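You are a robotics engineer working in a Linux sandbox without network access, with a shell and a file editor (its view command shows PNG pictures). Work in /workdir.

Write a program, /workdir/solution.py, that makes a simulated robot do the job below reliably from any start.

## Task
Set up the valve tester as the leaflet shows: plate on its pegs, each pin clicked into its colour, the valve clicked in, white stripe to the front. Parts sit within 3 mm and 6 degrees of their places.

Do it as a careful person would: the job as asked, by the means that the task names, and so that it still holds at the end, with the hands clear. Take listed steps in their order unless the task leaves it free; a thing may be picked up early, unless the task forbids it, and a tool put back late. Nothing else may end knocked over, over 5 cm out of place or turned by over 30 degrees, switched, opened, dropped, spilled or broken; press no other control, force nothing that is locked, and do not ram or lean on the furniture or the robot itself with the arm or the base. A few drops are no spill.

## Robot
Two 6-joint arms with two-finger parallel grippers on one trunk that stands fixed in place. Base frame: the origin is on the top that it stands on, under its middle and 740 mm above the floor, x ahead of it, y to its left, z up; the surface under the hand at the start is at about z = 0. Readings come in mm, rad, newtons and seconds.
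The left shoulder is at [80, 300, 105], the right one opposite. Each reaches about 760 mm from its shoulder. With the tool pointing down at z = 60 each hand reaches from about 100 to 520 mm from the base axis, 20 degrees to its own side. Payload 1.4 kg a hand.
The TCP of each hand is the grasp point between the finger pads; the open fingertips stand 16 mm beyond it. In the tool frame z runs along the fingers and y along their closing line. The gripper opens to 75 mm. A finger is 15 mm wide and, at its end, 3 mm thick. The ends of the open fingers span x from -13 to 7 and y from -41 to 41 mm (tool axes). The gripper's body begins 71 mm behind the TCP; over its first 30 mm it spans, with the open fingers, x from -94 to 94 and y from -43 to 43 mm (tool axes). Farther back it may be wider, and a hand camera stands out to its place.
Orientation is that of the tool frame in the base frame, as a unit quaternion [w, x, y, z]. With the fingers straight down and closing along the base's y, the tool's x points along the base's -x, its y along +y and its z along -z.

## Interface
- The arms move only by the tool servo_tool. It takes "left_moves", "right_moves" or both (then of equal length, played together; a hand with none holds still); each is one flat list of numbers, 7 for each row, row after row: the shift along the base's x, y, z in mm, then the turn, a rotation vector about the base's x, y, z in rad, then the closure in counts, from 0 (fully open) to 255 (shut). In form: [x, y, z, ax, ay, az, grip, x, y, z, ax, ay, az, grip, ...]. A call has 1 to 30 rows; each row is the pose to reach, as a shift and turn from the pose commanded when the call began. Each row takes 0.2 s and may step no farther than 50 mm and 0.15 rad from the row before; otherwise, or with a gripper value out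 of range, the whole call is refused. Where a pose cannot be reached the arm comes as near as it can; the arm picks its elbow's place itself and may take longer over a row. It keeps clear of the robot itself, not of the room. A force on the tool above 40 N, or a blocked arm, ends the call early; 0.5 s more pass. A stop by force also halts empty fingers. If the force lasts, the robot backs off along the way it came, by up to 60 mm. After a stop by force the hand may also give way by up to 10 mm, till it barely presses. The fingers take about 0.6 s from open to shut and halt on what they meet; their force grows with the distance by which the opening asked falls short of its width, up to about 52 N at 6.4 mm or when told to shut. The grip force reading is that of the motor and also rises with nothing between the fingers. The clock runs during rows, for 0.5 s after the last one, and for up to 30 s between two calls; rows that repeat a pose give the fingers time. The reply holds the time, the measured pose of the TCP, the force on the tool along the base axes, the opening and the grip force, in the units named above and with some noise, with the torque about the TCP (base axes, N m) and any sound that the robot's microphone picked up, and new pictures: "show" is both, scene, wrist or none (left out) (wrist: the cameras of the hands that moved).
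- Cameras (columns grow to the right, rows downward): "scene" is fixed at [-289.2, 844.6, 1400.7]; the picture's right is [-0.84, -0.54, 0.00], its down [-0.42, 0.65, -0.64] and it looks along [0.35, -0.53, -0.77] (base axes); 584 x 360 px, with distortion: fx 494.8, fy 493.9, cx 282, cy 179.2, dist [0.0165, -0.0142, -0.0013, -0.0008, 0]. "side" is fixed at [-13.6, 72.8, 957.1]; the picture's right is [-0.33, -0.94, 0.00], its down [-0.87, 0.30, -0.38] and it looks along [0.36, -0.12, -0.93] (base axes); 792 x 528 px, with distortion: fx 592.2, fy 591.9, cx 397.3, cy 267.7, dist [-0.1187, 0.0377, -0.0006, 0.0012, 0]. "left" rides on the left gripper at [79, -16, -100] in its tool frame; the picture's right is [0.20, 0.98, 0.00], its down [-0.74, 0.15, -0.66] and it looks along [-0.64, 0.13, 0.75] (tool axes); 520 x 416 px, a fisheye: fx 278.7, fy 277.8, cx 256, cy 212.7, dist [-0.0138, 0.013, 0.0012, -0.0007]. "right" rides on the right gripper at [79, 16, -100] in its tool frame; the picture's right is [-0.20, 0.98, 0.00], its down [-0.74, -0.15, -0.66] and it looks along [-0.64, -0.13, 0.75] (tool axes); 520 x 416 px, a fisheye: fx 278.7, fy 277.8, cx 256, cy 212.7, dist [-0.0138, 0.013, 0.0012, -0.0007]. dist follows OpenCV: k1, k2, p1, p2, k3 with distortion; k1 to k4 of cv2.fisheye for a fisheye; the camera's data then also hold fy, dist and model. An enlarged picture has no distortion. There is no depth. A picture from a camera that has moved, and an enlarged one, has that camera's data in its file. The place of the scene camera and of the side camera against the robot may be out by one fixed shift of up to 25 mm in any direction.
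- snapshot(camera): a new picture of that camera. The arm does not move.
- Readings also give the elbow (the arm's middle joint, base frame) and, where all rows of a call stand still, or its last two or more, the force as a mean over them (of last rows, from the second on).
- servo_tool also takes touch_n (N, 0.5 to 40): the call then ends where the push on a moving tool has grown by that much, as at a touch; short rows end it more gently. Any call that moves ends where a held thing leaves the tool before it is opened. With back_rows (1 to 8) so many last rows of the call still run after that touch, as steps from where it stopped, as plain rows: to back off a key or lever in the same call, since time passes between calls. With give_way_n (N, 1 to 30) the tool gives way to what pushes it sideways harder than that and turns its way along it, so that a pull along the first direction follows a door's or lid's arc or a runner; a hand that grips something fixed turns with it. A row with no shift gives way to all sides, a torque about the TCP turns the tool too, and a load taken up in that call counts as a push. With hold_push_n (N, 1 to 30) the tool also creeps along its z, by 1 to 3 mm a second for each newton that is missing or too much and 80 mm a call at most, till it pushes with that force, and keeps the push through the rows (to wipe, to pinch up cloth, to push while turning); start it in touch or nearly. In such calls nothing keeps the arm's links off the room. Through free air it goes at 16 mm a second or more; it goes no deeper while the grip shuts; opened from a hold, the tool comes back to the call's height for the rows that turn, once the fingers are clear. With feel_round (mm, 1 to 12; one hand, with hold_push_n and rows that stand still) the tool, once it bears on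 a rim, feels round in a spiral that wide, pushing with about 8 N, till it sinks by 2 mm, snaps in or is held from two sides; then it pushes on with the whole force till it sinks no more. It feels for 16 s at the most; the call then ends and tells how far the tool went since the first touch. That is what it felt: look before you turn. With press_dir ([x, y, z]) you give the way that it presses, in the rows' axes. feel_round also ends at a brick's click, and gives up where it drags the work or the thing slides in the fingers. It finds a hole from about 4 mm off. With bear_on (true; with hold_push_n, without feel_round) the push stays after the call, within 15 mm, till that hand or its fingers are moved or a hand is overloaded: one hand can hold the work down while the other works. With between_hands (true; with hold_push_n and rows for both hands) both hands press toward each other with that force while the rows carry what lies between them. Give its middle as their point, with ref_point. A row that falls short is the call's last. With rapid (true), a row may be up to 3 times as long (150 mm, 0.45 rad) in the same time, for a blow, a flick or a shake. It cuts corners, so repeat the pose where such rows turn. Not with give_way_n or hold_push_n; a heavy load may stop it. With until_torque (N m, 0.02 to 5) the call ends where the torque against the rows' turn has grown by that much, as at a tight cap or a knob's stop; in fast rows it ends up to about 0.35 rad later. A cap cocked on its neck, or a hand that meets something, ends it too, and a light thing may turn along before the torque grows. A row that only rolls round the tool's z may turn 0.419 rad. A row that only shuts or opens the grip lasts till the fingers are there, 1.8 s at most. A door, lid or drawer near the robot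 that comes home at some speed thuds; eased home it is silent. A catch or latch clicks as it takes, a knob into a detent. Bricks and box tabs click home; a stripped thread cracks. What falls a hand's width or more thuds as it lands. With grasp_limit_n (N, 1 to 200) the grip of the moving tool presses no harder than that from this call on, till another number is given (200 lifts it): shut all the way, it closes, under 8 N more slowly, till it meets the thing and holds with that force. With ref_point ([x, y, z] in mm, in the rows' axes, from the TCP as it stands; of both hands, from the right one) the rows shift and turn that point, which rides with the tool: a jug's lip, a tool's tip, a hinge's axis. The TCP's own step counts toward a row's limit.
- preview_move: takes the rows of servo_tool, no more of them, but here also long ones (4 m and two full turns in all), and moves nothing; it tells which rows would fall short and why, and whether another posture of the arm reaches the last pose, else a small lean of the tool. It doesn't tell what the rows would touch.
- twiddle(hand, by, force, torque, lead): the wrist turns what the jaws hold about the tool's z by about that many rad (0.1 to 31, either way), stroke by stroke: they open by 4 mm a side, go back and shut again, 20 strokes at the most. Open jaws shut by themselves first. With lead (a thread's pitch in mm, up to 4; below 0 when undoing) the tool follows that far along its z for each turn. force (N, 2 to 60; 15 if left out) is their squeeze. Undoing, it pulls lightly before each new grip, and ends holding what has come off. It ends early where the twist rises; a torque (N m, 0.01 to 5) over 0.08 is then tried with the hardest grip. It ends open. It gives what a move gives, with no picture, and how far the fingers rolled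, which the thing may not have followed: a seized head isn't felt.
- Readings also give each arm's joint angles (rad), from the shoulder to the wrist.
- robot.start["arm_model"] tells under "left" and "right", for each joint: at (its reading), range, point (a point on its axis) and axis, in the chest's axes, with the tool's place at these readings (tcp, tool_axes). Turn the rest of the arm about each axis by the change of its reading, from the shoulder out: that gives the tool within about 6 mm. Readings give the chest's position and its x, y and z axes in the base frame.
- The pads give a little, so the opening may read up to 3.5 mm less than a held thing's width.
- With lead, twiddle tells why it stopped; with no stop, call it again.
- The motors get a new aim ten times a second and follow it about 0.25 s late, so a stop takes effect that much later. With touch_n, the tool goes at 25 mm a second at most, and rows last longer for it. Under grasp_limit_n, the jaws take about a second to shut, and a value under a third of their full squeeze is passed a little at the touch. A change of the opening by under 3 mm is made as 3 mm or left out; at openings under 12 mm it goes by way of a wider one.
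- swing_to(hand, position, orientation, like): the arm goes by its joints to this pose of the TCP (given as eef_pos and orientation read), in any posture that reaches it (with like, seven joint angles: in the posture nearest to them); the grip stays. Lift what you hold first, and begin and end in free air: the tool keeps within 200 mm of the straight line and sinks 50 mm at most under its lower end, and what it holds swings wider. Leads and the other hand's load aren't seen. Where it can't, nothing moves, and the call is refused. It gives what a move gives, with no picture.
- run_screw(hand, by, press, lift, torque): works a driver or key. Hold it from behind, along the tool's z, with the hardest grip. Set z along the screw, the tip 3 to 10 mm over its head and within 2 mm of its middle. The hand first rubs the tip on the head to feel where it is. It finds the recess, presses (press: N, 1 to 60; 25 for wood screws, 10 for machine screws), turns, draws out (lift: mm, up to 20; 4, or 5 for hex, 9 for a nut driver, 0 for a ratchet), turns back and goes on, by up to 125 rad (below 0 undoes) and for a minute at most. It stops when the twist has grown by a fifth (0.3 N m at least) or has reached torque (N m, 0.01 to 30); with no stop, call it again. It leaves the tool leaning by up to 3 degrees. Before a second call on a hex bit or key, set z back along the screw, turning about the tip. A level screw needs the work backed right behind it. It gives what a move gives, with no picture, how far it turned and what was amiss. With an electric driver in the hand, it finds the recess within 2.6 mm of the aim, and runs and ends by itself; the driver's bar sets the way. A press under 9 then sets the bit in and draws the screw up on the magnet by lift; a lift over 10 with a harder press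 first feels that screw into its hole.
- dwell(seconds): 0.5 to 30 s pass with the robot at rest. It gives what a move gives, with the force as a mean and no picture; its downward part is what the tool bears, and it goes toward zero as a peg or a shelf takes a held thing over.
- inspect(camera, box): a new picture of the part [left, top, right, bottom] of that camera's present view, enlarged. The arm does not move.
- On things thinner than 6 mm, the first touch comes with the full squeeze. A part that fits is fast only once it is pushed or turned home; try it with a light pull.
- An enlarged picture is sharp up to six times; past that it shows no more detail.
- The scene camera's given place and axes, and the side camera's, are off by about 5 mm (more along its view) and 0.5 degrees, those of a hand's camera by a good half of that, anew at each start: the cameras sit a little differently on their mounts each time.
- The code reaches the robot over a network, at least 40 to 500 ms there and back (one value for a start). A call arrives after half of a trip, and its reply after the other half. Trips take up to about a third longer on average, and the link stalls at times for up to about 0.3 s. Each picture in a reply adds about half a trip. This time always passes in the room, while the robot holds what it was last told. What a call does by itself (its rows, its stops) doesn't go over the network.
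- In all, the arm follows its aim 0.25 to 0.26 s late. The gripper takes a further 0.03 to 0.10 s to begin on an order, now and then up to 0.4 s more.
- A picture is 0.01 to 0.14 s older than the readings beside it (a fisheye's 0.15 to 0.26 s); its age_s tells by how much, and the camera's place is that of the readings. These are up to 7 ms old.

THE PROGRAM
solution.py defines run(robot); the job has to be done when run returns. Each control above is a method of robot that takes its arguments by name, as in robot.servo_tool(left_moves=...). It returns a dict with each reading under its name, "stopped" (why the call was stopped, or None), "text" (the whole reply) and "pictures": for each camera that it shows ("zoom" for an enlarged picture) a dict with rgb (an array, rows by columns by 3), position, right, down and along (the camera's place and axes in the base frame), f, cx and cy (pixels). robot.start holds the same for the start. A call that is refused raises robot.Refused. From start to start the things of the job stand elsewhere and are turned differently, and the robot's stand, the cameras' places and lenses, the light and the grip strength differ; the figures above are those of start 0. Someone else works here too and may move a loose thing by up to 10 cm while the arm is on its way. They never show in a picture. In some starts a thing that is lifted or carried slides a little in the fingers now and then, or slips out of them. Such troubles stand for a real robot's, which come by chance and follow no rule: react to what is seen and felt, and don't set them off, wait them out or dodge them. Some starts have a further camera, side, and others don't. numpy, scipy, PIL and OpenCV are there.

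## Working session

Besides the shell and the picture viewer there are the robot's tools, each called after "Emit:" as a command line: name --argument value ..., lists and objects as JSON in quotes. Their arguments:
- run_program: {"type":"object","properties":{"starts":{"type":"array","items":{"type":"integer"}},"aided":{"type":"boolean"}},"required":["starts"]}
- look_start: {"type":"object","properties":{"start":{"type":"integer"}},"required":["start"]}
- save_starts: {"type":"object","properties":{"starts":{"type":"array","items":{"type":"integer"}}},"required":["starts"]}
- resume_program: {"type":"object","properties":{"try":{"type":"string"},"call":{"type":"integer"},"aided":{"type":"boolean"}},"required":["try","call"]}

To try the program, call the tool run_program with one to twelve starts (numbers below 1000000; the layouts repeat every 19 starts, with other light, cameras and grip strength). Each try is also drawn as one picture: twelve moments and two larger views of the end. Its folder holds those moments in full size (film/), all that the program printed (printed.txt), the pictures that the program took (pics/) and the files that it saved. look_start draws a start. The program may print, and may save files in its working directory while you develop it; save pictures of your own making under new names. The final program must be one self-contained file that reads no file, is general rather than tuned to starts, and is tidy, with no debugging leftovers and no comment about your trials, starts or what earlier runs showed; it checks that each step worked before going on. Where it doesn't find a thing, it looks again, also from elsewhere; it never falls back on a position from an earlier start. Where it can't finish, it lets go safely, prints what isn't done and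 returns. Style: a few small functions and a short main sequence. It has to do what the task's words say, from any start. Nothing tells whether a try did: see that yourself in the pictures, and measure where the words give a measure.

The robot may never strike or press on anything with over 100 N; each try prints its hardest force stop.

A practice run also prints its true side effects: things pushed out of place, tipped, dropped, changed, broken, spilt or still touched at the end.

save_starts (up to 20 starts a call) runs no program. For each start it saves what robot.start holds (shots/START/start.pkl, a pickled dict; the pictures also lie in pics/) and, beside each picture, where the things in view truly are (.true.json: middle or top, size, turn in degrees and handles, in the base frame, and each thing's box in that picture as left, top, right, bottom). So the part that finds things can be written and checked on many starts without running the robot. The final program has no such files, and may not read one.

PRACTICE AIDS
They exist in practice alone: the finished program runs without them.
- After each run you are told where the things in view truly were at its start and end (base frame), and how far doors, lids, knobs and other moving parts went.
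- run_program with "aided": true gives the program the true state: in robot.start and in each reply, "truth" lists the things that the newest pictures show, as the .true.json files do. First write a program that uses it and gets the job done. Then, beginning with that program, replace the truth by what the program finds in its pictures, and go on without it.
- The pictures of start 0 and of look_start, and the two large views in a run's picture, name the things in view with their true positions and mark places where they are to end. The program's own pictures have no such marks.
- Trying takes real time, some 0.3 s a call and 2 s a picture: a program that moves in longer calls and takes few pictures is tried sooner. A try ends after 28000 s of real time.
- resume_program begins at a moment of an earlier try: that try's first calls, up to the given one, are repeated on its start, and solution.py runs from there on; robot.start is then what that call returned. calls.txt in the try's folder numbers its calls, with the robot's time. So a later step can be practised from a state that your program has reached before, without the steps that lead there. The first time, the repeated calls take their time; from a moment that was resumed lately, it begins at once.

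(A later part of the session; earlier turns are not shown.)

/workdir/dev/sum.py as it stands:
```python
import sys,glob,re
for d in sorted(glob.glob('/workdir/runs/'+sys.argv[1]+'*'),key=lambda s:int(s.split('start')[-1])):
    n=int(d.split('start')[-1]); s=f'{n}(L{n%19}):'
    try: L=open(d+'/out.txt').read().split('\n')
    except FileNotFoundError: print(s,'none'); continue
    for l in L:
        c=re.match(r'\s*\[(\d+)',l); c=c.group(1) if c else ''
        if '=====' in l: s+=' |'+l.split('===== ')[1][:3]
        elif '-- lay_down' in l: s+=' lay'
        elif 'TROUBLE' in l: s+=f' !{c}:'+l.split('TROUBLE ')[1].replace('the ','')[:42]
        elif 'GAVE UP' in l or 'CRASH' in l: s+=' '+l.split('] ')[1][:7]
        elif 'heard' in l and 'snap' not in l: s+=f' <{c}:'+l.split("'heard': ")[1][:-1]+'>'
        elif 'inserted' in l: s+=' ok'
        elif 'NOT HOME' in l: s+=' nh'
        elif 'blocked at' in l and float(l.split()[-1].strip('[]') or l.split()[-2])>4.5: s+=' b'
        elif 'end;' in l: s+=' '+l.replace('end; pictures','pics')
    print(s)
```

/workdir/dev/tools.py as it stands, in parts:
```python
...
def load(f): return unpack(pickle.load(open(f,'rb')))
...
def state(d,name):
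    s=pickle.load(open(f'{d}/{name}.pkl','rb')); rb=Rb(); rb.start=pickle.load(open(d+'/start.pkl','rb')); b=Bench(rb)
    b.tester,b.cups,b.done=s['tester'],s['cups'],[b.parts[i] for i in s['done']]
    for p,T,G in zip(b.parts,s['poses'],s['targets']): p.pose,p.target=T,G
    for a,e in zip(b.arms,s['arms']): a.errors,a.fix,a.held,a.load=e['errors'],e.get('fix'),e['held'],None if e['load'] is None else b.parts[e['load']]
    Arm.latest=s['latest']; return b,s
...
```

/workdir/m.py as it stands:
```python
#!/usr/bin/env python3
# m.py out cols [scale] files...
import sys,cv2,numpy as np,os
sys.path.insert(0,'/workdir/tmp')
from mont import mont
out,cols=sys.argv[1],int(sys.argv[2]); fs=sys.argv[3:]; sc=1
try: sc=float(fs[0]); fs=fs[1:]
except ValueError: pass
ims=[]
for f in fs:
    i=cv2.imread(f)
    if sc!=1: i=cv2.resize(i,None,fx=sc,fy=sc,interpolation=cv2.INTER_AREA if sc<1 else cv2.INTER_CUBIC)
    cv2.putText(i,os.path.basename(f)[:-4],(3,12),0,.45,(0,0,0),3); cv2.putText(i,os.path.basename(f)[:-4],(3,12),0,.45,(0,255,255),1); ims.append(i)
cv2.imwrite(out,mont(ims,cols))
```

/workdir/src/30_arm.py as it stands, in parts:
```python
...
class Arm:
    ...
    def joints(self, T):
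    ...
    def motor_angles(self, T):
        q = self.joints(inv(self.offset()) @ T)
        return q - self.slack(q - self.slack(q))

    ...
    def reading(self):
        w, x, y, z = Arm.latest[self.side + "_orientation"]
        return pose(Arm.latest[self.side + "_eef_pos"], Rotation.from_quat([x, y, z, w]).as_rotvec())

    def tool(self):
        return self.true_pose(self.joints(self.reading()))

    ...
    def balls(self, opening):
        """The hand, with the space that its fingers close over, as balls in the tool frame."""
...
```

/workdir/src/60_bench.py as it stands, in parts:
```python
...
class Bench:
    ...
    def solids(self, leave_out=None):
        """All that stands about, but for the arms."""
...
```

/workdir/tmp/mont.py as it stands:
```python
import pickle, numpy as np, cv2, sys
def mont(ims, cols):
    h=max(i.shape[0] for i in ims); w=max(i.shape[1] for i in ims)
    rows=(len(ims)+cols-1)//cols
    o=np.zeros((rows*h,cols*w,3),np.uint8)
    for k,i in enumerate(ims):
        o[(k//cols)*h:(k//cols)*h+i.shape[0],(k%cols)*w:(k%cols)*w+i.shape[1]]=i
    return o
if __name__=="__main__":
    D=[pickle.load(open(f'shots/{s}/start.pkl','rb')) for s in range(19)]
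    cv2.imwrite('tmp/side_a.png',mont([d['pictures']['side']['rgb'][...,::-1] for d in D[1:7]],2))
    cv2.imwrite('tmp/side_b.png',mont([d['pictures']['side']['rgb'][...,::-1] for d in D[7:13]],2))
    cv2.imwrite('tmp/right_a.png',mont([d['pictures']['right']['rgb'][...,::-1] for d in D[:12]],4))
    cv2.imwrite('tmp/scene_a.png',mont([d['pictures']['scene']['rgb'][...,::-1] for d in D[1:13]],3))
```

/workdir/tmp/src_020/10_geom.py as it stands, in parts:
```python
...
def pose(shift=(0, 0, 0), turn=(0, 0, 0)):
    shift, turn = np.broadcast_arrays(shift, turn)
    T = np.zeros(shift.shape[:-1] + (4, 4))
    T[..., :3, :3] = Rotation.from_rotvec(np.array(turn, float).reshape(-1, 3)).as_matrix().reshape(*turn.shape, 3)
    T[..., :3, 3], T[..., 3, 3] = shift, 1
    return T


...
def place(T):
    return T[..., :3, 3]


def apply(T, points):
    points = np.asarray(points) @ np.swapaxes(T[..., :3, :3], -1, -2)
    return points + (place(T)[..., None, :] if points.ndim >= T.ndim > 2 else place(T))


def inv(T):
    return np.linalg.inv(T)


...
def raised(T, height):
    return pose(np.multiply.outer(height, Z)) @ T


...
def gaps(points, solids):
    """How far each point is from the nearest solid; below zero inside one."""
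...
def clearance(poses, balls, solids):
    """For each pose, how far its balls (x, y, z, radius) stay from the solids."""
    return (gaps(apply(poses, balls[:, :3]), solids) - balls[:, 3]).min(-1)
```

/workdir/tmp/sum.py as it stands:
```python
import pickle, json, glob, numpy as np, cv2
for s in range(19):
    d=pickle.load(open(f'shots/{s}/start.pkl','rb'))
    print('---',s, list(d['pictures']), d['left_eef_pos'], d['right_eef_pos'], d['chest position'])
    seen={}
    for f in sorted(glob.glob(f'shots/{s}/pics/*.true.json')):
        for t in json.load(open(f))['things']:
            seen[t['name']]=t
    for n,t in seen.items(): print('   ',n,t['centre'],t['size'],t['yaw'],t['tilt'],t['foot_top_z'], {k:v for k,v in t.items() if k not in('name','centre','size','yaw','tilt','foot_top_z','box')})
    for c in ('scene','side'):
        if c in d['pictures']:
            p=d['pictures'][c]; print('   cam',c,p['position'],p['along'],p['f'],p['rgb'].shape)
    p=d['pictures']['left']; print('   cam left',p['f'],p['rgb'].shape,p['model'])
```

```bash
cd /workdir; python dev/sum.py 021 | cut -c1-420; grep -n -B14 -A12 "TROUBLE" runs/021_start171/out.txt | grep -v "preview ref" | cut -c1-260
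```

```text
171(L0): |pla !63:left arm stopped: stopped in row 8 (left h ok |blu ok |red lay nh ok |yel ok |gre nh ok |bla ok |val !573:right arm stopped: stopped in row 8 (right !583:valve is not between fingers ok [637 1026s] pics 148 cpu 103
172(L1): |pla !57:plate is not where it was ok |blu !127:blue pin is not where it was !147:blue pin is not where it was lay b b nh ok |red ok |yel lay b nh ok |gre lay !808:right arm stopped: stopped in row 4 (right lay nh ok |bla ok |val ok [1182 1995s] pics 224 cpu 173
178(L7): |pla ok |blu ok |red ok |yel lay nh ok |gre ok |bla ok |val ok [660 909s] pics 127 cpu 87
181(L10): |pla ok |blu lay nh ok |red lay b b b b !640:red pin does not find its way in b nh ok |yel ok |gre ok |bla ok |val ok [1019 1153s] pics 187 cpu 121
182(L11): |pla ok |blu ok |red ok |yel ok |gre lay nh ok |bla lay nh ok |val ok [583 891s] pics 143 cpu 101
183(L12): |pla ok |blu nh ok |red ok |yel ok |gre ok |bla lay nh ok |val ok [738 848s] pics 137 cpu 99
185(L14): |pla ok |blu ok |red ok |yel ok |gre lay nh ok |bla lay nh ok |val ok [866 1089s] pics 146 cpu 100
187(L16): |pla ok |blu ok |red ok |yel lay nh ok |gre ok |bla nh ok |val ok [593 889s] pics 142 cpu 98
188(L17): |pla ok |blu lay nh ok |red b ok |yel ok |gre lay nh ok |bla ok |val ok [583 977s] pics 138 cpu 105
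10-[43 90s]   seen yellow pin v18 0.81 [ 337.1 -232.7   30. ] z-axis [ -0.   0. 100.] hd 0
11-[43 90s]   seen green pin v18 0.71 [ 272.3 -210.4   17. ] z-axis [-56.  83.   0.] hd 124
12-[43 90s]   seen black pin v18 0.76 [ 287.4 -308.9   30.7] z-axis [  0.   0. 100.] hd -0
13-[43 90s]   seen valve v18 0.71 [ 414.3 -252.9   28.1] z-axis [ -1.   1. 100.] hd 25
14-[43 90s] survey (10, -240) 5.3s cups [(337, -283), (337, -233), (287, -309), (286, -261), (286, -211)]
15-[43 90s] ===== plate
16-[48 105s]   STUDY plate v20 0.96 [346.5 253.5  11.2] z-axis [  0.  -1. 100.] hd 20
17-[48 105s] plan plate 0.2s left tool z [ 20. -28. -94.] x [-54.  77. -34.] grip [-0.8  2.8 22.1] rest None
18-[48 105s] -- pick
19-   [49 114s] l n3 [0. 0. 0.]  pos [299.9 259.4 246.6] F [-1.   0.7 -2. ] w 34.3  
20-[55 125s]   fit look_again [22] 0.91 moved [-3.6 -1.9 -0.5 -0.  -0.3  0.1]
21-[58 129s]   fit look_again [23] 0.92 moved [-0.7 -1.5  0.5  0.1  0.  -0.3]
22-   [62 136s] l n3 [0. 0. 0.] {'grasp_limit_n': 20} pos [354.  255.2  35.5] F [-1.   1.7  0.3] w 14.9  
23-   [63 139s] l n8 [-0.3  0.  38. ]  pos [353.1 256.   64.8] F [0.2 0.5 0.7] w 0.0 stopped in row 8 (left hand): the held thing left the tool; the commanded pose is now the measured one {'stopped in row 8 (left hand)': 'the held thing left the tool; the comm
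24:[63 139s] TROUBLE the left arm stopped: stopped in row 8 (left hand): the held thing left the tool; the commanded pose is now the measured one
25-[63 139s] -- back_off
26-   [68 149s] l n3 [0. 0. 0.]  pos [283.1 296.7 245.4] F [2.  0.1 1.9] w 74.9  
27-[71 152s]   STUDY plate v24 0.97 [342.9 254.1  11.2] z-axis [ -0.  -0. 100.] hd 24
28-[71 152s] plan plate 0.2s left tool z [ 22. -26. -94.] x [-59.  73. -34.] grip [-0.8  2.8 22.1] rest None
29-[71 152s] -- pick
30-   [72 162s] l n3 [0. 0. 0.]  pos [267.3 247.4 223.8] F [-0.9  1.9 -1.5] w 34.6  
31-[76 170s]   fit look_again [26] 0.91 moved [-3.6 -1.8 -0.8 -0.  -0.1  0.1]
32-[78 172s]   fit look_again [27] 0.92 moved [-0.6 -1.3  0.2  0.1  0.  -0.2]
33-   [81 178s] l n3 [0. 0. 0.] {'grasp_limit_n': 20} pos [350.5 256.1  34.4] F [0.5 0.9 1. ] w 14.9  
34-   [83 182s] l n3 [0. 0. 0.] {'grasp_limit_n': 200} pos [346.8 256.8  63.9] F [ 0.8  0.7 -1.4] w 14.9  
35-[83 182s] -- insert
36-[85 185s]   jacks 28 [-0.1 -0.2 -0.8 -0.1  0.1  0. ]
--
232-[547 865s] -- let_go
233-   [548 866s] r n3 [0. 0. 0.]  pos [291.8 -37.6 123.5] F [0.9 2.1 1. ] w 34.0  
234-[552 870s]   fit in_place [129, 130] 0.77 moved [ 0.4 -0.5 -0.2 -0.4 -0.2  0.1]
235-[552 870s] inserted snap [ 0.4 -0.5 -0.2 -0.4 -0.2  0.1]
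236-[552 870s] ===== valve
237-   [555 880s] r n3 [0. 0. 0.]  pos [ 349.  -240.8  210.7] F [-0.1  0.2 -3.3] w 74.6  
238-[558 886s]   STUDY valve v131 0.68 [ 414.2 -253.6   28.9] z-axis [  1.   1. 100.] hd 25
239-[558 886s] plan valve 0.1s right tool z [ 38.  31. -87.] x [-67. -56. -49.] grip [-4.9 -1.3 91.9] rest None
240-[558 886s] -- pick
241-   [559 888s] r n3 [0. 0. 0.]  pos [ 393.3 -300.2  197.9] F [-3.4  1.8 -3.2] w 54.8  
242-[563 893s]   fit look_again [133] 0.63 moved [-0.2  1.  -0.9  0.4 -1.   1. ]
243-[567 899s]   fit look_again [134] 0.63 moved [ 0.7 -1.1 -0.1 -0.1 -0.   0.1]
244-   [572 907s] r n3 [0. 0. 0.] {'grasp_limit_n': 20} pos [ 417.  -255.   119.1] F [ 0.1 -0.1  1.1] w 25.4  
245-   [573 909s] r n8 [-0.2 -0.  38. ]  pos [ 416.6 -254.6  151.9] F [-1.6 -0.3 -2.2] w 13.9 stopped in row 8 (right hand): the held thing left the tool; the commanded pose is now the measured one {'stopped in row 8 (right hand)': 'the held thing left the too
246:[573 909s] TROUBLE the right arm stopped: stopped in row 8 (right hand): the held thing left the tool; the commanded pose is now the measured one
247-[573 909s] -- back_off
248-[576 914s] -- insert
249-[580 924s] -- line_up
250-   [583 930s] r n3 [0. 0. 0.]  pos [ 406.7 -103.5  214.8] F [4.2 2.1 3.2] w 54.8  
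251:[583 930s] TROUBLE the valve is not between the fingers
252-[583 930s] -- back_off
253-   [587 942s] r n3 [0. 0. 0.]  pos [ 341.3 -310.2  189.1] F [-0.8  1.2  2.2] w 74.9  
254-[590 947s]   STUDY valve v137 0.69 [ 414.9 -253.9   27.6] z-axis [  0.   1. 100.] hd 28
255-[590 947s] plan valve 0.0s right tool z [ 15.  47. -87.] x [-26. -83. -49.] grip [-3.6 -3.6 91.9] rest None
256-[590 947s] -- pick
257-   [591 950s] r n3 [0. 0. 0.]  pos [ 348.3 -221.1  191.8] F [-2.6 -1.7 -3.4] w 54.8  
258-[596 961s]   fit look_again [139] 0.61 moved [ 1.7  0.8 -0.1  0.1 -0.2  0.4]
259-[598 963s]   fit look_again [140] 0.63 moved [-0.1  0.7  0.1 -0.1  0.1  0.3]
260-   [603 973s] r n3 [0. 0. 0.] {'grasp_limit_n': 20} pos [ 422.1 -255.4  120.9] F [2.4 0.1 0.6] w 25.7  
261-   [605 977s] r n3 [0. 0. 0.] {'grasp_limit_n': 200} pos [ 420.8 -255.7  157.1] F [-2.8  0.2 -3.2] w 25.1  
262-[605 977s] -- insert
263-[609 986s] -- line_up
```

```bash
cd /workdir && grep -l "left the tool" runs/*/out.txt runs/*/printed.txt 2>/dev/null | sort -u; grep -H "left the tool" runs/*/out.txt | grep -v TROUBLE | cut -c1-170; grep -h "TROUBLE.*not between" runs/0{1,2}*/out.txt | cut -c1-100; grep -n -B16 -A6 "TROUBLE the right" runs/021_start172/out.txt | grep -v "preview ref" | cut -c1-260; grep -B5 -A1 "TROUBLE the blue" runs/021_start172/out.txt | cut -c1-200
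```

```text
runs/019_start144/out.txt
runs/019_start144/printed.txt
runs/020_start166/out.txt
runs/020_start166/printed.txt
runs/021_start171/out.txt
runs/021_start171/printed.txt
runs/019_start144/out.txt:   [271 575s] r n5 [ 0.1 -0.  36.1]  pos [ 265.9 -281.7   94.7] F [-0.6  0.5 -0.4] w 0.0 stopped in row 4 (right hand): the held thing left the 
runs/019_start144/out.txt:   [732 1358s] r n8 [-0.3 -0.5  3.6]  pos [280.3 -86.1 167.1] F [-2.2 -2.3 -0.5] w 0.0 stopped in row 3 (right hand): the held thing left the to
runs/020_start166/out.txt:   [1027 1160s] r n3 [-1.7 -1.7 -4.4]  pos [236.2  -0.9 152.1] F [-1.6 -2.   0.6] w 0.0 stopped in row 3 (right hand): the held thing left the t
runs/021_start171/out.txt:   [63 139s] l n8 [-0.3  0.  38. ]  pos [353.1 256.   64.8] F [0.2 0.5 0.7] w 0.0 stopped in row 8 (left hand): the held thing left the tool; th
runs/021_start171/out.txt:   [573 909s] r n8 [-0.2 -0.  38. ]  pos [ 416.6 -254.6  151.9] F [-1.6 -0.3 -2.2] w 13.9 stopped in row 8 (right hand): the held thing left the
[1287 1546s] TROUBLE the black pin is not between the fingers
[583 930s] TROUBLE the valve is not between the fingers
317-[791 1363s] plan green pin 0.8s right tool z [ -4.  42. -91.] x [-9. 90. 42.] grip [-12.    0.   18.6] rest None
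318-[791 1363s] -- pick
319-   [792 1399s] r n3 [0. 0. 0.]  pos [ 268.  -168.9  137.3] F [-0.8 -0.7  0.6] w 21.1  
320-[797 1412s]   fit look_again [163] 0.83 moved [-5.3  0.3  0.1  0.  -0.   0.7]
321-[806 1425s]   fit look_again [164] 0.73 moved [-1.8  0.6  0.   0.   0.   0.1]
322-   [808 1430s] r n4 [-2.2 -0.5 -9.7]  pos [ 239.5 -176.1   48.4] F [-0.2 -0.8  2.6] w 21.1 stopped in row 4 (right hand): the force on the tool passed its limit at 41 N (the readings are from after the stop); the commanded pose is now the measured one {'st
323:[808 1430s] TROUBLE the right arm stopped: stopped in row 4 (right hand): the force on the tool passed its limit at 41 N (the readings are from after the stop); the commanded pose is now the measured one
324-[808 1430s] -- back_off
325-   [813 1444s] r n3 [0. 0. 0.]  pos [ 233.8 -183.5  142.9] F [2.3 1.1 2.6] w 75.0  
326-[816 1450s]   STUDY green pin v165 0.83 [ 229.6 -163.1   16.3] z-axis [  10. -100.    0.] hd -84
327-[816 1450s]   seen black pin v165 0.48 [ 277.6 -156.3   31.8] z-axis [ -0.   0. 100.] hd 0
[118 287s] plan blue pin 3.8s right tool z [ 18.  19. -97.] x [-67. -69. -26.] grip [-12.   -0.   27.2] rest [ 301.8 -262.6   17. ]
[118 287s] -- pick
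   [119 299s] r n3 [0. 0. 0.]  pos [ 319.1 -243.1  139.7] F [1.8 0.9 0. ] w 21.1  
[124 306s]   fit look_again [37] 0.19 moved [-0.7  1.2  0.   0.  -0.   1.5]
[127 310s]   fit look_again [38] 0.16 moved [-0.5  1.4  0.1  0.  -0.   0.9]
[127 310s] TROUBLE the blue pin is not where it was
[127 310s] -- back_off
--
[138 333s] plan blue pin 3.4s right tool z [ 18.  18. -97.] x [-68. -69. -26.] grip [-12.   -0.   27.2] rest [ 301.8 -262.6   17. ]
[138 333s] -- pick
   [139 344s] r n3 [0. 0. 0.]  pos [ 302.  -244.   135.5] F [1.6 1.  1.1] w 20.8  
[144 352s]   fit look_again [41] 0.18 moved [-1.1  2.3  0.1  0.  -0.   4.2]
[147 356s]   fit look_again [42] 0.10 moved [-1.6  1.8 -0.   0.  -0.   4.2]
[147 356s] TROUBLE the blue pin is not where it was
[147 356s] -- back_off
```

```bash
cd /workdir && awk '/===== red/,/===== yellow/' runs/021_start181/out.txt | grep -v "preview ref" | grep -v "fit measure" | cut -c1-200 | head -90
```

```text
[253 436s] ===== red pin
[259 452s]   STUDY red pin v62 0.74 [ 250.5 -241.6   16.6] z-axis [100.   4.  -0.] hd 2
[265 452s] plan red pin 2.8s right tool z [ 50.   2. -87.] x [-87.  -3. -50.] grip [-11.9   0.    6.2] rest [ 189.7 -233.4   17. ]
[265 452s] -- pick
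   [266 460s] r n3 [0. 0. 0.]  pos [ 260.9 -263.2  133.2] F [-1.8 -0.5 -1.7] w 20.9  
[271 470s]   fit look_again [64] 0.75 moved [-1.8  2.4 -0.3 -0.   0.   0.3]
[274 473s]   fit look_again [65] 0.64 moved [ 0.1  0.6  0.1  0.  -0.   0.2]
   [277 477s] r n3 [0. 0. 0.] {'grasp_limit_n': 20} pos [ 261.1 -237.2   32.3] F [1.7 1.2 2.6] w 11.2  
   [279 481s] r n3 [0. 0. 0.] {'grasp_limit_n': 200} pos [ 260.1 -238.1   64.4] F [-0.2  0.  -3.1] w 11.0  
[279 481s] -- lay_down
[292 503s] -- let_go
   [293 505s] r n3 [0. 0. 0.]  pos [ 190.2 -223.    32.3] F [-0.5 -0.7  1.8] w 33.8  {'proached as far as the arm can': "row 1 (row 1: the arm can't take that pose from this posture; short by 0.0 mm a
   [298 516s] r n3 [0. 0. 0.]  pos [ 182.2 -259.6  135.1] F [-0.5 -1.6 -2.2] w 75.1  
[301 521s]   STUDY red pin v66 0.87 [ 188.5 -232.4   16.5] z-axis [-50.  87.   0.] hd 120
[533 521s] plan red pin 1.2s right tool z [ 11. -41. -91.] x [ 23. -88.  42.] grip [-12.   -1.5  22.4] rest None
[533 521s] -- pick
   [534 553s] r n3 [0. 0. 0.]  pos [ 177.  -238.8  123.3] F [ 0.2 -1.4  1.5] w 20.5  
[539 563s]   fit look_again [68] 0.88 moved [-1.9 -0.1  0.1  0.  -0.   1.2]
[542 566s]   fit look_again [69] 0.91 moved [-0.5  0.6  0.3  0.   0.   0.2]
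   [545 570s] r n3 [0. 0. 0.] {'grasp_limit_n': 20} pos [ 174.6 -210.5   27.1] F [1.6 1.1 2.3] w 11.3  
   [547 574s] r n3 [0. 0. 0.] {'grasp_limit_n': 200} pos [ 173.8 -212.6   57.8] F [ 0.6  0.4 -1.3] w 11.0  
[547 574s] -- insert
   [549 579s] l n3 [0. 0. 0.]  pos [288.5 154.  202.4] F [2.  2.  2.3] w 75.1  
[553 590s] -- line_up
[558 595s]      off [-0.3  0.5 29.4 -0.3 -0.6  0.2]
[561 597s]      off [-0.9  0.1 23.1  0.7 -1.6 -0.2]
[571 609s]      blocked at [0.9 1.1 6.3]
[573 609s]      off [-0.   0.3 13.6 -0.7  0.3  0. ]
[574 612s] -- line_up
[576 612s]      off [-4.8 -7.2 19.1 -3.8  2.6  0. ]
[578 612s]      off [-4.8 -7.  19.2 -3.5  2.3  0. ]
[583 619s]      off [ 0.2  0.2 21.9  0.6 -0.6  0. ]
[594 632s]      blocked at [1.6 1.9 6.3]
[596 632s]      off [ 0.8  1.1 13.6 -0.9  0.8  0.1]
[597 635s] -- line_up
[599 635s]      off [-5.5 -7.6 19.3 -4.5  3.   0.2]
[601 635s]      off [-5.2 -7.4 19.4 -5.2  3.8  0.2]
[606 641s]      off [ 0.5 -0.5 21.9  0.2 -0.1 -0.2]
[619 657s]      blocked at [2.  1.9 6.3]
[621 657s]      off [ 0.8  1.2 14.  -1.8  1.1  0.2]
[622 660s] -- line_up
[624 660s]      off [-0.5 -0.7 16.1 -1.7  0.8  0.1]
[626 660s]      off [-0.5 -0.7 16.1 -0.9  0.5  0.1]
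[637 675s]      blocked at [1.1 0.9 4.6]
[639 675s]      off [ 0.5  1.3 11.7 -0.5  0.3  0.1]
[640 678s] TROUBLE the red pin does not find its way in
[640 678s] -- back_off
[644 692s] -- insert
[649 705s] -- line_up
[654 710s]      off [-0.4 -1.3 31.5 -0.4  0.4 -0.2]
[658 714s]      off [ 2.   0.6 21.4  0.3  0.  -0.1]
[661 717s]      off [ 0.9 -0.4 22.3 -0.6  0.5  0. ]
[672 730s]      blocked at [1.1 0.7 5.3]
[674 730s]      off [ 0.5  0.5 12.2  0.1  0.1  0.2]
[675 734s] -- line_up
[677 734s]      off [ -6.5 -10.9  19.7  -4.6   3.    0.1]
[679 734s]      off [ -6.4 -10.8  19.8  -4.6   3.    0.1]
[684 740s]      off [-0.5 -0.9 21.8 -0.  -0.2 -0. ]
[695 751s]      off [-0.1  1.1  5.9  0.2 -0.3  0.1]
[695 751s] -- let_go
   [696 753s] r n3 [0. 0. 0.]  pos [289.8  32.7 129.7] F [-0.7 -0.2  1.3] w 33.8  
[700 756s]   fit in_place [118, 119] 0.62 moved [-0.4  1.2  0.4 -0.4  0.  -0.1]
[700 756s]   fit in_place better 0.91 moved [-0.6  1.8  2.4 -0.1  0.4 -0.1]
[700 756s]   fit in_place better 0.92 moved [-0.6  1.9 -2.6  0.1  0.5 -0.2]
[700 756s] NOT HOME  [-0.6  1.9  7.4  0.1  0.5 -0.2]
[706 770s]   STUDY red pin v120 0.83 [296.3  43.  102.1] z-axis [ -0.   0. 100.] hd -0
[706 770s]   seen black pin v120 0.34 [269.8   0.5 103.5] z-axis [  0.   0. 100.] hd 0
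[707 770s] plan red pin 0.4s left tool z [ 37. -21. -91.] x [-78.  45. -42.] grip [-3.6  2.1 25. ] rest None
[707 770s] -- pick
   [708 776s] l n3 [0. 0. 0.]  pos [286.5  58.9 239.4] F [ 0.4  1.4 -2.6] w 21.1  
[712 780s]   fit look_again [122] 0.89 moved [-0.4 -0.3  0.4  0.  -0.   0. ]
[715 783s]   fit look_again [123] 0.89 moved [-0.4 -0.1  0.2  0.  -0.  -0. ]
   [720 791s] l n3 [0. 0. 0.] {'grasp_limit_n': 20} pos [296.1  33.5 133.1] F [ 1.4 -0.5  0.3] w 11.3  
   [722 794s] l n3 [0. 0. 0.] {'grasp_limit_n': 200} pos [295.2  35.3 169.8] F [-0.7  2.9 -2.3] w 11.0  
[722 794s] -- insert
   [724 801s] r n3 [0. 0. 0.]  pos [182.4 -37.3 222. ] F [ 0.2 -0.9  1.4] w 75.1  
[728 807s] -- line_up
[732 811s]      off [ 0.5  2.6 31.5  2.7  0.8  0.1]
[736 814s]      off [ 0.8  0.1 22.9 -0.  -0.2 -0.1]
   [745 824s] l n5 [ -7.8  10.9 -12.1]  pos [294.7  39.7 122.9] F [ 0.7 -0.2 15. ] w 11.0  {'heard': 'snap'}
[746 826s] -- let_go
   [747 828s] l n3 [0. 0. 0.]  pos [296.5  37.9 126.1] F [-0.6  0.  -0.2] w 34.0  
[751 831s]   fit in_place [130, 131] 0.83 moved [ 0.6 -0.6 -0.3 -0.3 -0.1  0. ]
[751 831s]   fit in_place better 0.84 moved [ 0.6 -0.6 -5.3 -0.4 -0.2 -0. ]
[751 831s] inserted snap [ 0.6 -0.6 -0.3 -0.4 -0.2 -0. ]
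[751 831s] ===== yellow pin
```

```bash
cd /workdir && D=runs/020_start159; E=runs/021_start172; python m.py tmp/a.png 4 0.75 $D/o079.jpg $D/o080.jpg $D/o083.jpg $D/o084.jpg $E/o037.jpg $E/o038.jpg $E/o163.jpg $E/o164.jpg $E/o161.jpg $E/o162.jpg $E/o165.jpg $E/o166.jpg; sed -n '/\[571 /,/\[583 /p' runs/021_start181/out.txt | cut -c1-200;  sed -n '/STUDY green pin v161/,/TROUBLE/p' $E/out.txt | grep -v "preview ref" | cut -c1-200
```

```text
[571 609s]      blocked at [0.9 1.1 6.3]
[573 609s]   fit measure ['l76 0.95 [ 0.6 -0.7 -0.3]', 77] 0.65 moved [-0.8 -0.5  0.5 -0.4  0.4  0.1]
[573 609s]      off [-0.   0.3 13.6 -0.7  0.3  0. ]
[574 612s] -- line_up
[576 612s]   fit measure ['l78 0.99 [-0.1 -1.  -0.1]', 79] 0.82 moved [ 0.   0.  -0.3  0.1  0.  -0. ]
[576 612s]   fit measure better 0.83 moved [ 0.   0.  -0.3  0.   0.2 -0. ]
[576 612s]      off [-4.8 -7.2 19.1 -3.8  2.6  0. ]
[578 612s]   fit measure ['l80 0.99 [-0.1  0.4  0.1]', 81] 0.82 moved [ 0.   0.1  0.1  0.2 -0.1  0. ]
[578 612s]   fit measure better 0.83 moved [-0.1  0.   0.1  0.2 -0.3  0. ]
[578 612s]      off [-4.8 -7.  19.2 -3.5  2.3  0. ]
[583 619s]   fit measure ['l82 0.99 [ 0.2 -0.8 -0.2]', 83] 0.81 moved [-0.4 -0.3 -0.1  0.4 -0.4  0. ]
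[737 1363s]   STUDY green pin v161 0.83 [ 230.3 -165.2   17. ] z-axis [  10. -100.    0.] hd -84
[791 1363s] plan green pin 0.8s right tool z [ -4.  42. -91.] x [-9. 90. 42.] grip [-12.    0.   18.6] rest None
[791 1363s] -- pick
   [792 1399s] r n3 [0. 0. 0.]  pos [ 268.  -168.9  137.3] F [-0.8 -0.7  0.6] w 21.1  
[797 1412s]   fit look_again [163] 0.83 moved [-5.3  0.3  0.1  0.  -0.   0.7]
[806 1425s]   fit look_again [164] 0.73 moved [-1.8  0.6  0.   0.   0.   0.1]
   [808 1430s] r n4 [-2.2 -0.5 -9.7]  pos [ 239.5 -176.1   48.4] F [-0.2 -0.8  2.6] w 21.1 stopped in row 4 (right hand): the force on the tool passed its limit at 41 N (the readings are from after th
[808 1430s] TROUBLE the right arm stopped: stopped in row 4 (right hand): the force on the tool passed its limit at 41 N (the readings are from after the stop); the commanded pose is now the measured 
```

View /workdir/tmp/a.png

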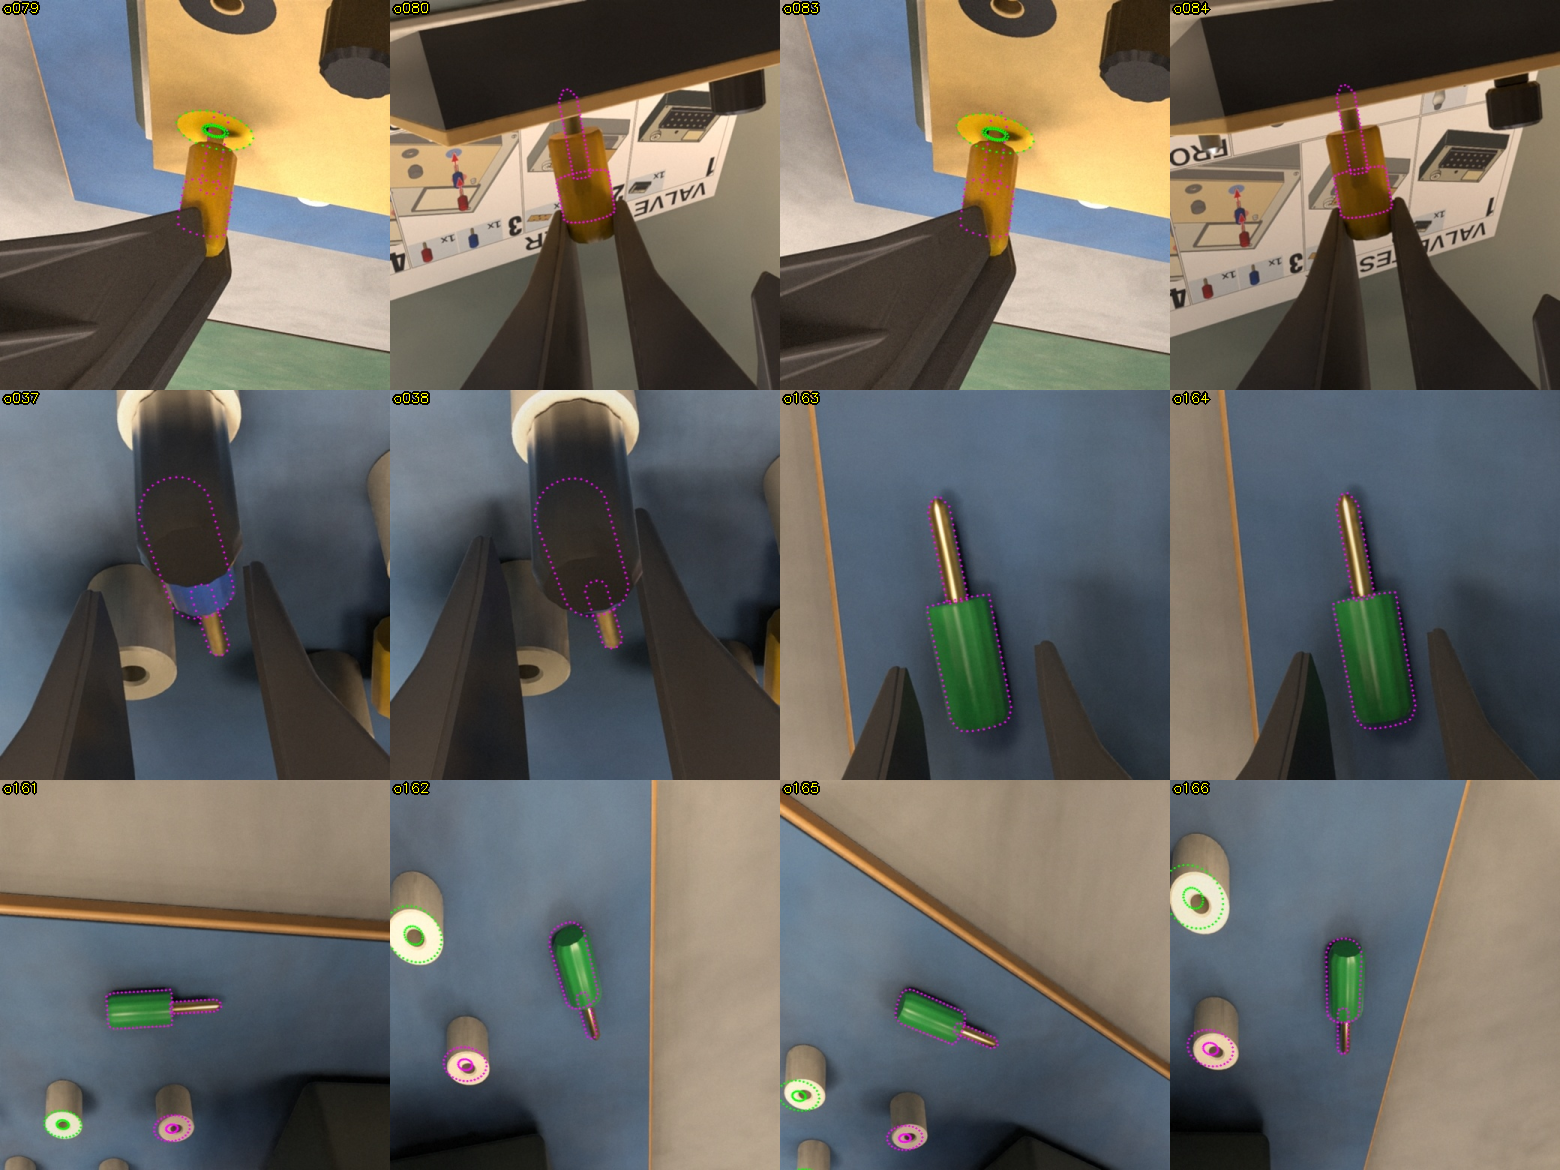

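```bash
cd /workdir && cat > tmp/w1.py <<'E'
exec(open('/workdir/dev/tools.py').read())
d='runs/021_start172'
b,s=state(d,'trouble808'); p=b.parts[4]; a=b.arms[1]
print('\n'.join(l for l in s['latest']['text'].split('\n') if not l.startswith('left')))
print('pin',place(p.pose),p.pose[:3,2]); print('cups',b.cups); print([None if q.pose is None else place(q.pose) for q in b.parts])
T=a.tool(); print(T, a.joints(a.reading()))
for sol in b.solids(p):
    c=clearance(T,a.balls(21),[sol])
    if c<40: print(place(sol[0]),sol[1],c)
E
python tmp/w1.py; sed -n 792,812p runs/021_start172/calls.txt | tr '\n' ';'; ls runs/021_start172/film
```

```text
time: 1429.6
right_eef_pos: [239.5, -176.1, 48.4]
right_orientation: [-0.152, 0.628, 0.742, 0.178]
right_ft_force: [-0.2, -0.8, 2.6]
right_torque: [0.04, 0.08, -0.02]
right_gripper_width: 21.1
right_gripper_force: 0.2
right_joint angles: [0.051, -0.23, 0.0, 2.498, 0.852, 1.098, 1.461]
right_elbow: [19.8, -302.1, 362.1]
right joints allow a turn about the tool's z of: [0.524, -3.84]
chest position: [0.0, 0.0, 105.0]
chest axes: [[1.0, 0.0, 0.0], [0.0, 1.0, 0.0], [0.0, 0.0, 1.0]]
stops so far: 1, the hardest at 41 N
stopped in row 4 (right hand): the force on the tool passed its limit at 41 N (the readings are from after the stop); the commanded pose is now the measured one
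pin [ 223.27 -164.36   17.12] [ 0.11 -0.99  0.  ]
cups [array([ 276.94, -261.32,   30.28]), array([ 325.11, -236.63,   32.26]), array([ 327.32, -185.42,   31.88]), array([ 278.62, -157.91,   31.59]), array([ 277.32, -208.39,   32.32])]
[array([312.76,  21.85,  95.21]), array([287.7 ,  62.15,  97.74]), array([339.26,  88.71,  96.97]), array([285.48, -41.2 ,  97.87]), array([ 223.27, -164.36,   17.12]), array([ 276.94, -261.32,   30.28]), array([ 404.85, -205.83,   28.38])]
[[  -0.09    0.99   -0.05  224.19]
 [   0.89    0.1     0.44 -180.98]
 [   0.44   -0.01   -0.9    45.68]
 [   0.      0.      0.      1.  ]] [ 0.05 -0.23  2.5   0.85  0.47 -1.46]
[ 276.94 -261.32   15.5 ] [ 0.   0.  15.5  8. ] 21.422513732910158
[ 278.62 -157.91   15.5 ] [ 0.   0.  15.5  8. ] 35.90469741821289
[ 277.32 -208.39   15.5 ] [ 0.   0.  15.5  8. ] 25.69638130187988
[ 276.94 -261.32   42.28] [ 0.  0. 12.  6.] 11.96615005493164
[ 276.94 -261.32   20.78] [0.  0.  9.5 2. ] 25.505750427246095
792 1399.0 s servo_tool;793 1406.0 s servo_tool;794 1408.9 s servo_tool;795 1410.7 s servo_tool;796 1412.3 s servo_tool;797 1412.8 s inspect;798 1414.9 s servo_tool;799 1416.5 s servo_tool;800 1418.0 s servo_tool;801 1419.4 s servo_tool;802 1420.8 s servo_tool;803 1422.3 s servo_tool;804 1423.7 s servo_tool;805 1425.1 s servo_tool;806 1425.8 s inspect;807 1427.8 s servo_tool;808 1429.6 s servo_tool;809 1432.0 s servo_tool;810 1433.5 s servo_tool;811 1439.1 s servo_tool;812 1442.4 s servo_tool;00_0s.png
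01_54s.png
02_125s.png
03_203s.png
04_327s.png
05_504s.png
06_695s.png
07_905s.png
08_1115s.png
09_1375s.png
10_1696s.png
11_1996s.png
```

```bash
cd /workdir && cat >> tmp/w1.py <<'E'
print('---')
g0=s['go'][1]; b0,s0=state(d,'plan737'); grip=inv(b0.parts[4].pose)@raised(g0,-38)
b,s=state(d,'trouble808'); p=b.parts[4]; a=b.arms[1]
for P in (b0.parts[4].pose,p.pose):
  for h in (14,8,3,0):
    T=raised(P@grip,h); B=a.balls(21); gp=gaps(apply(T,B[:,:3]),b.solids(p))-B[:,3]
    print(h,place(T),gp.min().round(1),B[gp.argmin()],'black top in tool',apply(inv(T),apply(b.parts[5].pose,24*Z)), a.motor_angles(T))
print([ (t['name'],t['centre']) for t in pickle.load(open(d+'/start.pkl','rb')).get('truth',[])])
print(a.errors)
E
python tmp/w1.py | sed -n '/---/,$p'; grep -E "STUDY|tester|seen black" runs/021_start172/out.txt | cut -c1-130
```

```text
---
14 [ 232.1  -183.71   43.07] 4.9 [-72.68  24.5  -42.     1.74] black top in tool [-69.24  37.02 -44.66] [ 0.05 -0.21  2.48  0.83  0.45 -1.46]
8 [ 232.1  -183.71   37.07] 4.9 [-72.68  24.5  -42.     1.74] black top in tool [-66.7   37.02 -50.09] [ 0.05 -0.19  2.5   0.8   0.45 -1.46]
3 [ 232.1  -183.71   32.07] 4.6 [-79.  30. -77.  18.] black top in tool [-64.59  37.02 -54.63] [ 0.05 -0.18  2.51  0.77  0.45 -1.46]
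0 [ 232.1  -183.71   29.07] 2.8 [-79.  30. -77.  18.] black top in tool [-63.32  37.02 -57.35] [ 0.05 -0.17  2.52  0.76  0.45 -1.46]
14 [ 225.36 -182.86   43.15] 10.2 [-72.68  24.5  -42.     1.74] black top in tool [-71.21  42.42 -45.48] [ 0.05 -0.23  2.5   0.84  0.45 -1.46]
8 [ 225.36 -182.86   37.15] 8.3 [-79.  30. -77.  18.] black top in tool [-68.68  42.42 -50.92] [ 0.05 -0.22  2.52  0.81  0.45 -1.46]
3 [ 225.36 -182.86   32.15] 4.9 [-79.  30. -77.  18.] black top in tool [-66.56  42.42 -55.45] [ 0.05 -0.2   2.53  0.78  0.45 -1.46]
0 [ 225.36 -182.86   29.15] 3.1 [-79.  30. -77.  18.] black top in tool [-65.3   42.42 -58.17] [ 0.05 -0.2   2.54  0.77  0.45 -1.46]
[]
[-0.01 -0.    0.01  0.05 -0.02 -0.04  0.4  -0.88  2.66 -0.   -0.   -0.    0.28 -0.76 -0.22]
[34 76s] tester [312.5  22.2  95. ] -1.2
[43 104s]   seen black pin v18 0.74 [ 276.1 -258.3   30.9] z-axis [ -0.   0. 100.] hd 0
[48 125s]   STUDY plate v20 0.90 [335.2 299.   10.1] z-axis [  0.  -2. 100.] hd -123
[65 170s]   STUDY plate v24 0.77 [319.2 247.7   8.4] z-axis [  1.  -2. 100.] hd -124
[116 287s]   STUDY blue pin v35 0.68 [ 312.8 -226.    16.2] z-axis [-70. -72.  -0.] hd -134
[136 333s]   STUDY blue pin v39 0.74 [ 312.8 -227.7   17.2] z-axis [-70. -71.   0.] hd -135
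[156 378s]   STUDY blue pin v43 0.77 [ 312.4 -227.3   17.4] z-axis [-70. -71.   0.] hd -134
[192 467s]   STUDY blue pin v47 0.82 [ 229.  -234.4   16.5] z-axis [-49.  87.  -0.] hd 120
[337 695s]   STUDY blue pin v87 0.76 [289.2  62.4 102.7] z-axis [ -0.  -0. 100.] hd -0
[337 695s]   seen black pin v87 0.39 [309.7  30.9 103.7] z-axis [ -0.  -0. 100.] hd -0
[386 792s]   STUDY red pin v99 0.77 [ 278.2 -210.6   30.2] z-axis [ -0.  -0. 100.] hd 0
[467 924s]   STUDY yellow pin v115 0.78 [ 303.7 -186.8   17.6] z-axis [75. 66. -0.] hd 41
[504 996s]   STUDY yellow pin v119 0.84 [ 230.3 -189.2   17. ] z-axis [-70.  71.  -0.] hd 134
[651 1188s]   STUDY yellow pin v145 0.72 [285.7 -42.2 105.1] z-axis [  0.   0. 100.] hd 29
[651 1188s]   seen black pin v145 0.48 [311.2  11.5 104.4] z-axis [  0.   0. 100.] hd 0
[704 1288s]   STUDY green pin v157 0.86 [ 272.7 -136.9   17.6] z-axis [-51. -86.   0.] hd -120
[704 1288s]   seen black pin v157 0.34 [ 285.5 -116.    16.8] z-axis [53. 85.  0.] hd 58
[737 1363s]   STUDY green pin v161 0.83 [ 230.3 -165.2   17. ] z-axis [  10. -100.    0.] hd -84
[816 1450s]   STUDY green pin v165 0.83 [ 229.6 -163.1   16.3] z-axis [  10. -100.    0.] hd -84
[816 1450s]   seen black pin v165 0.48 [ 277.6 -156.3   31.8] z-axis [ -0.   0. 100.] hd 0
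[903 1554s]   STUDY green pin v169 0.80 [ 231.1 -158.    16.9] z-axis [-51.  86.  -0.] hd 121
[1003 1685s]   STUDY green pin v183 0.82 [339.5 -13.8 102.7] z-axis [  0.  -0. 100.] hd -0
[1065 1799s]   STUDY black pin v201 0.69 [ 277.3 -260.2   30. ] z-axis [  0.   0. 100.] hd -0
[1132 1900s]   STUDY valve v213 0.67 [ 404.6 -206.9   29.8] z-axis [ -0.   0. 100.] hd 23
```

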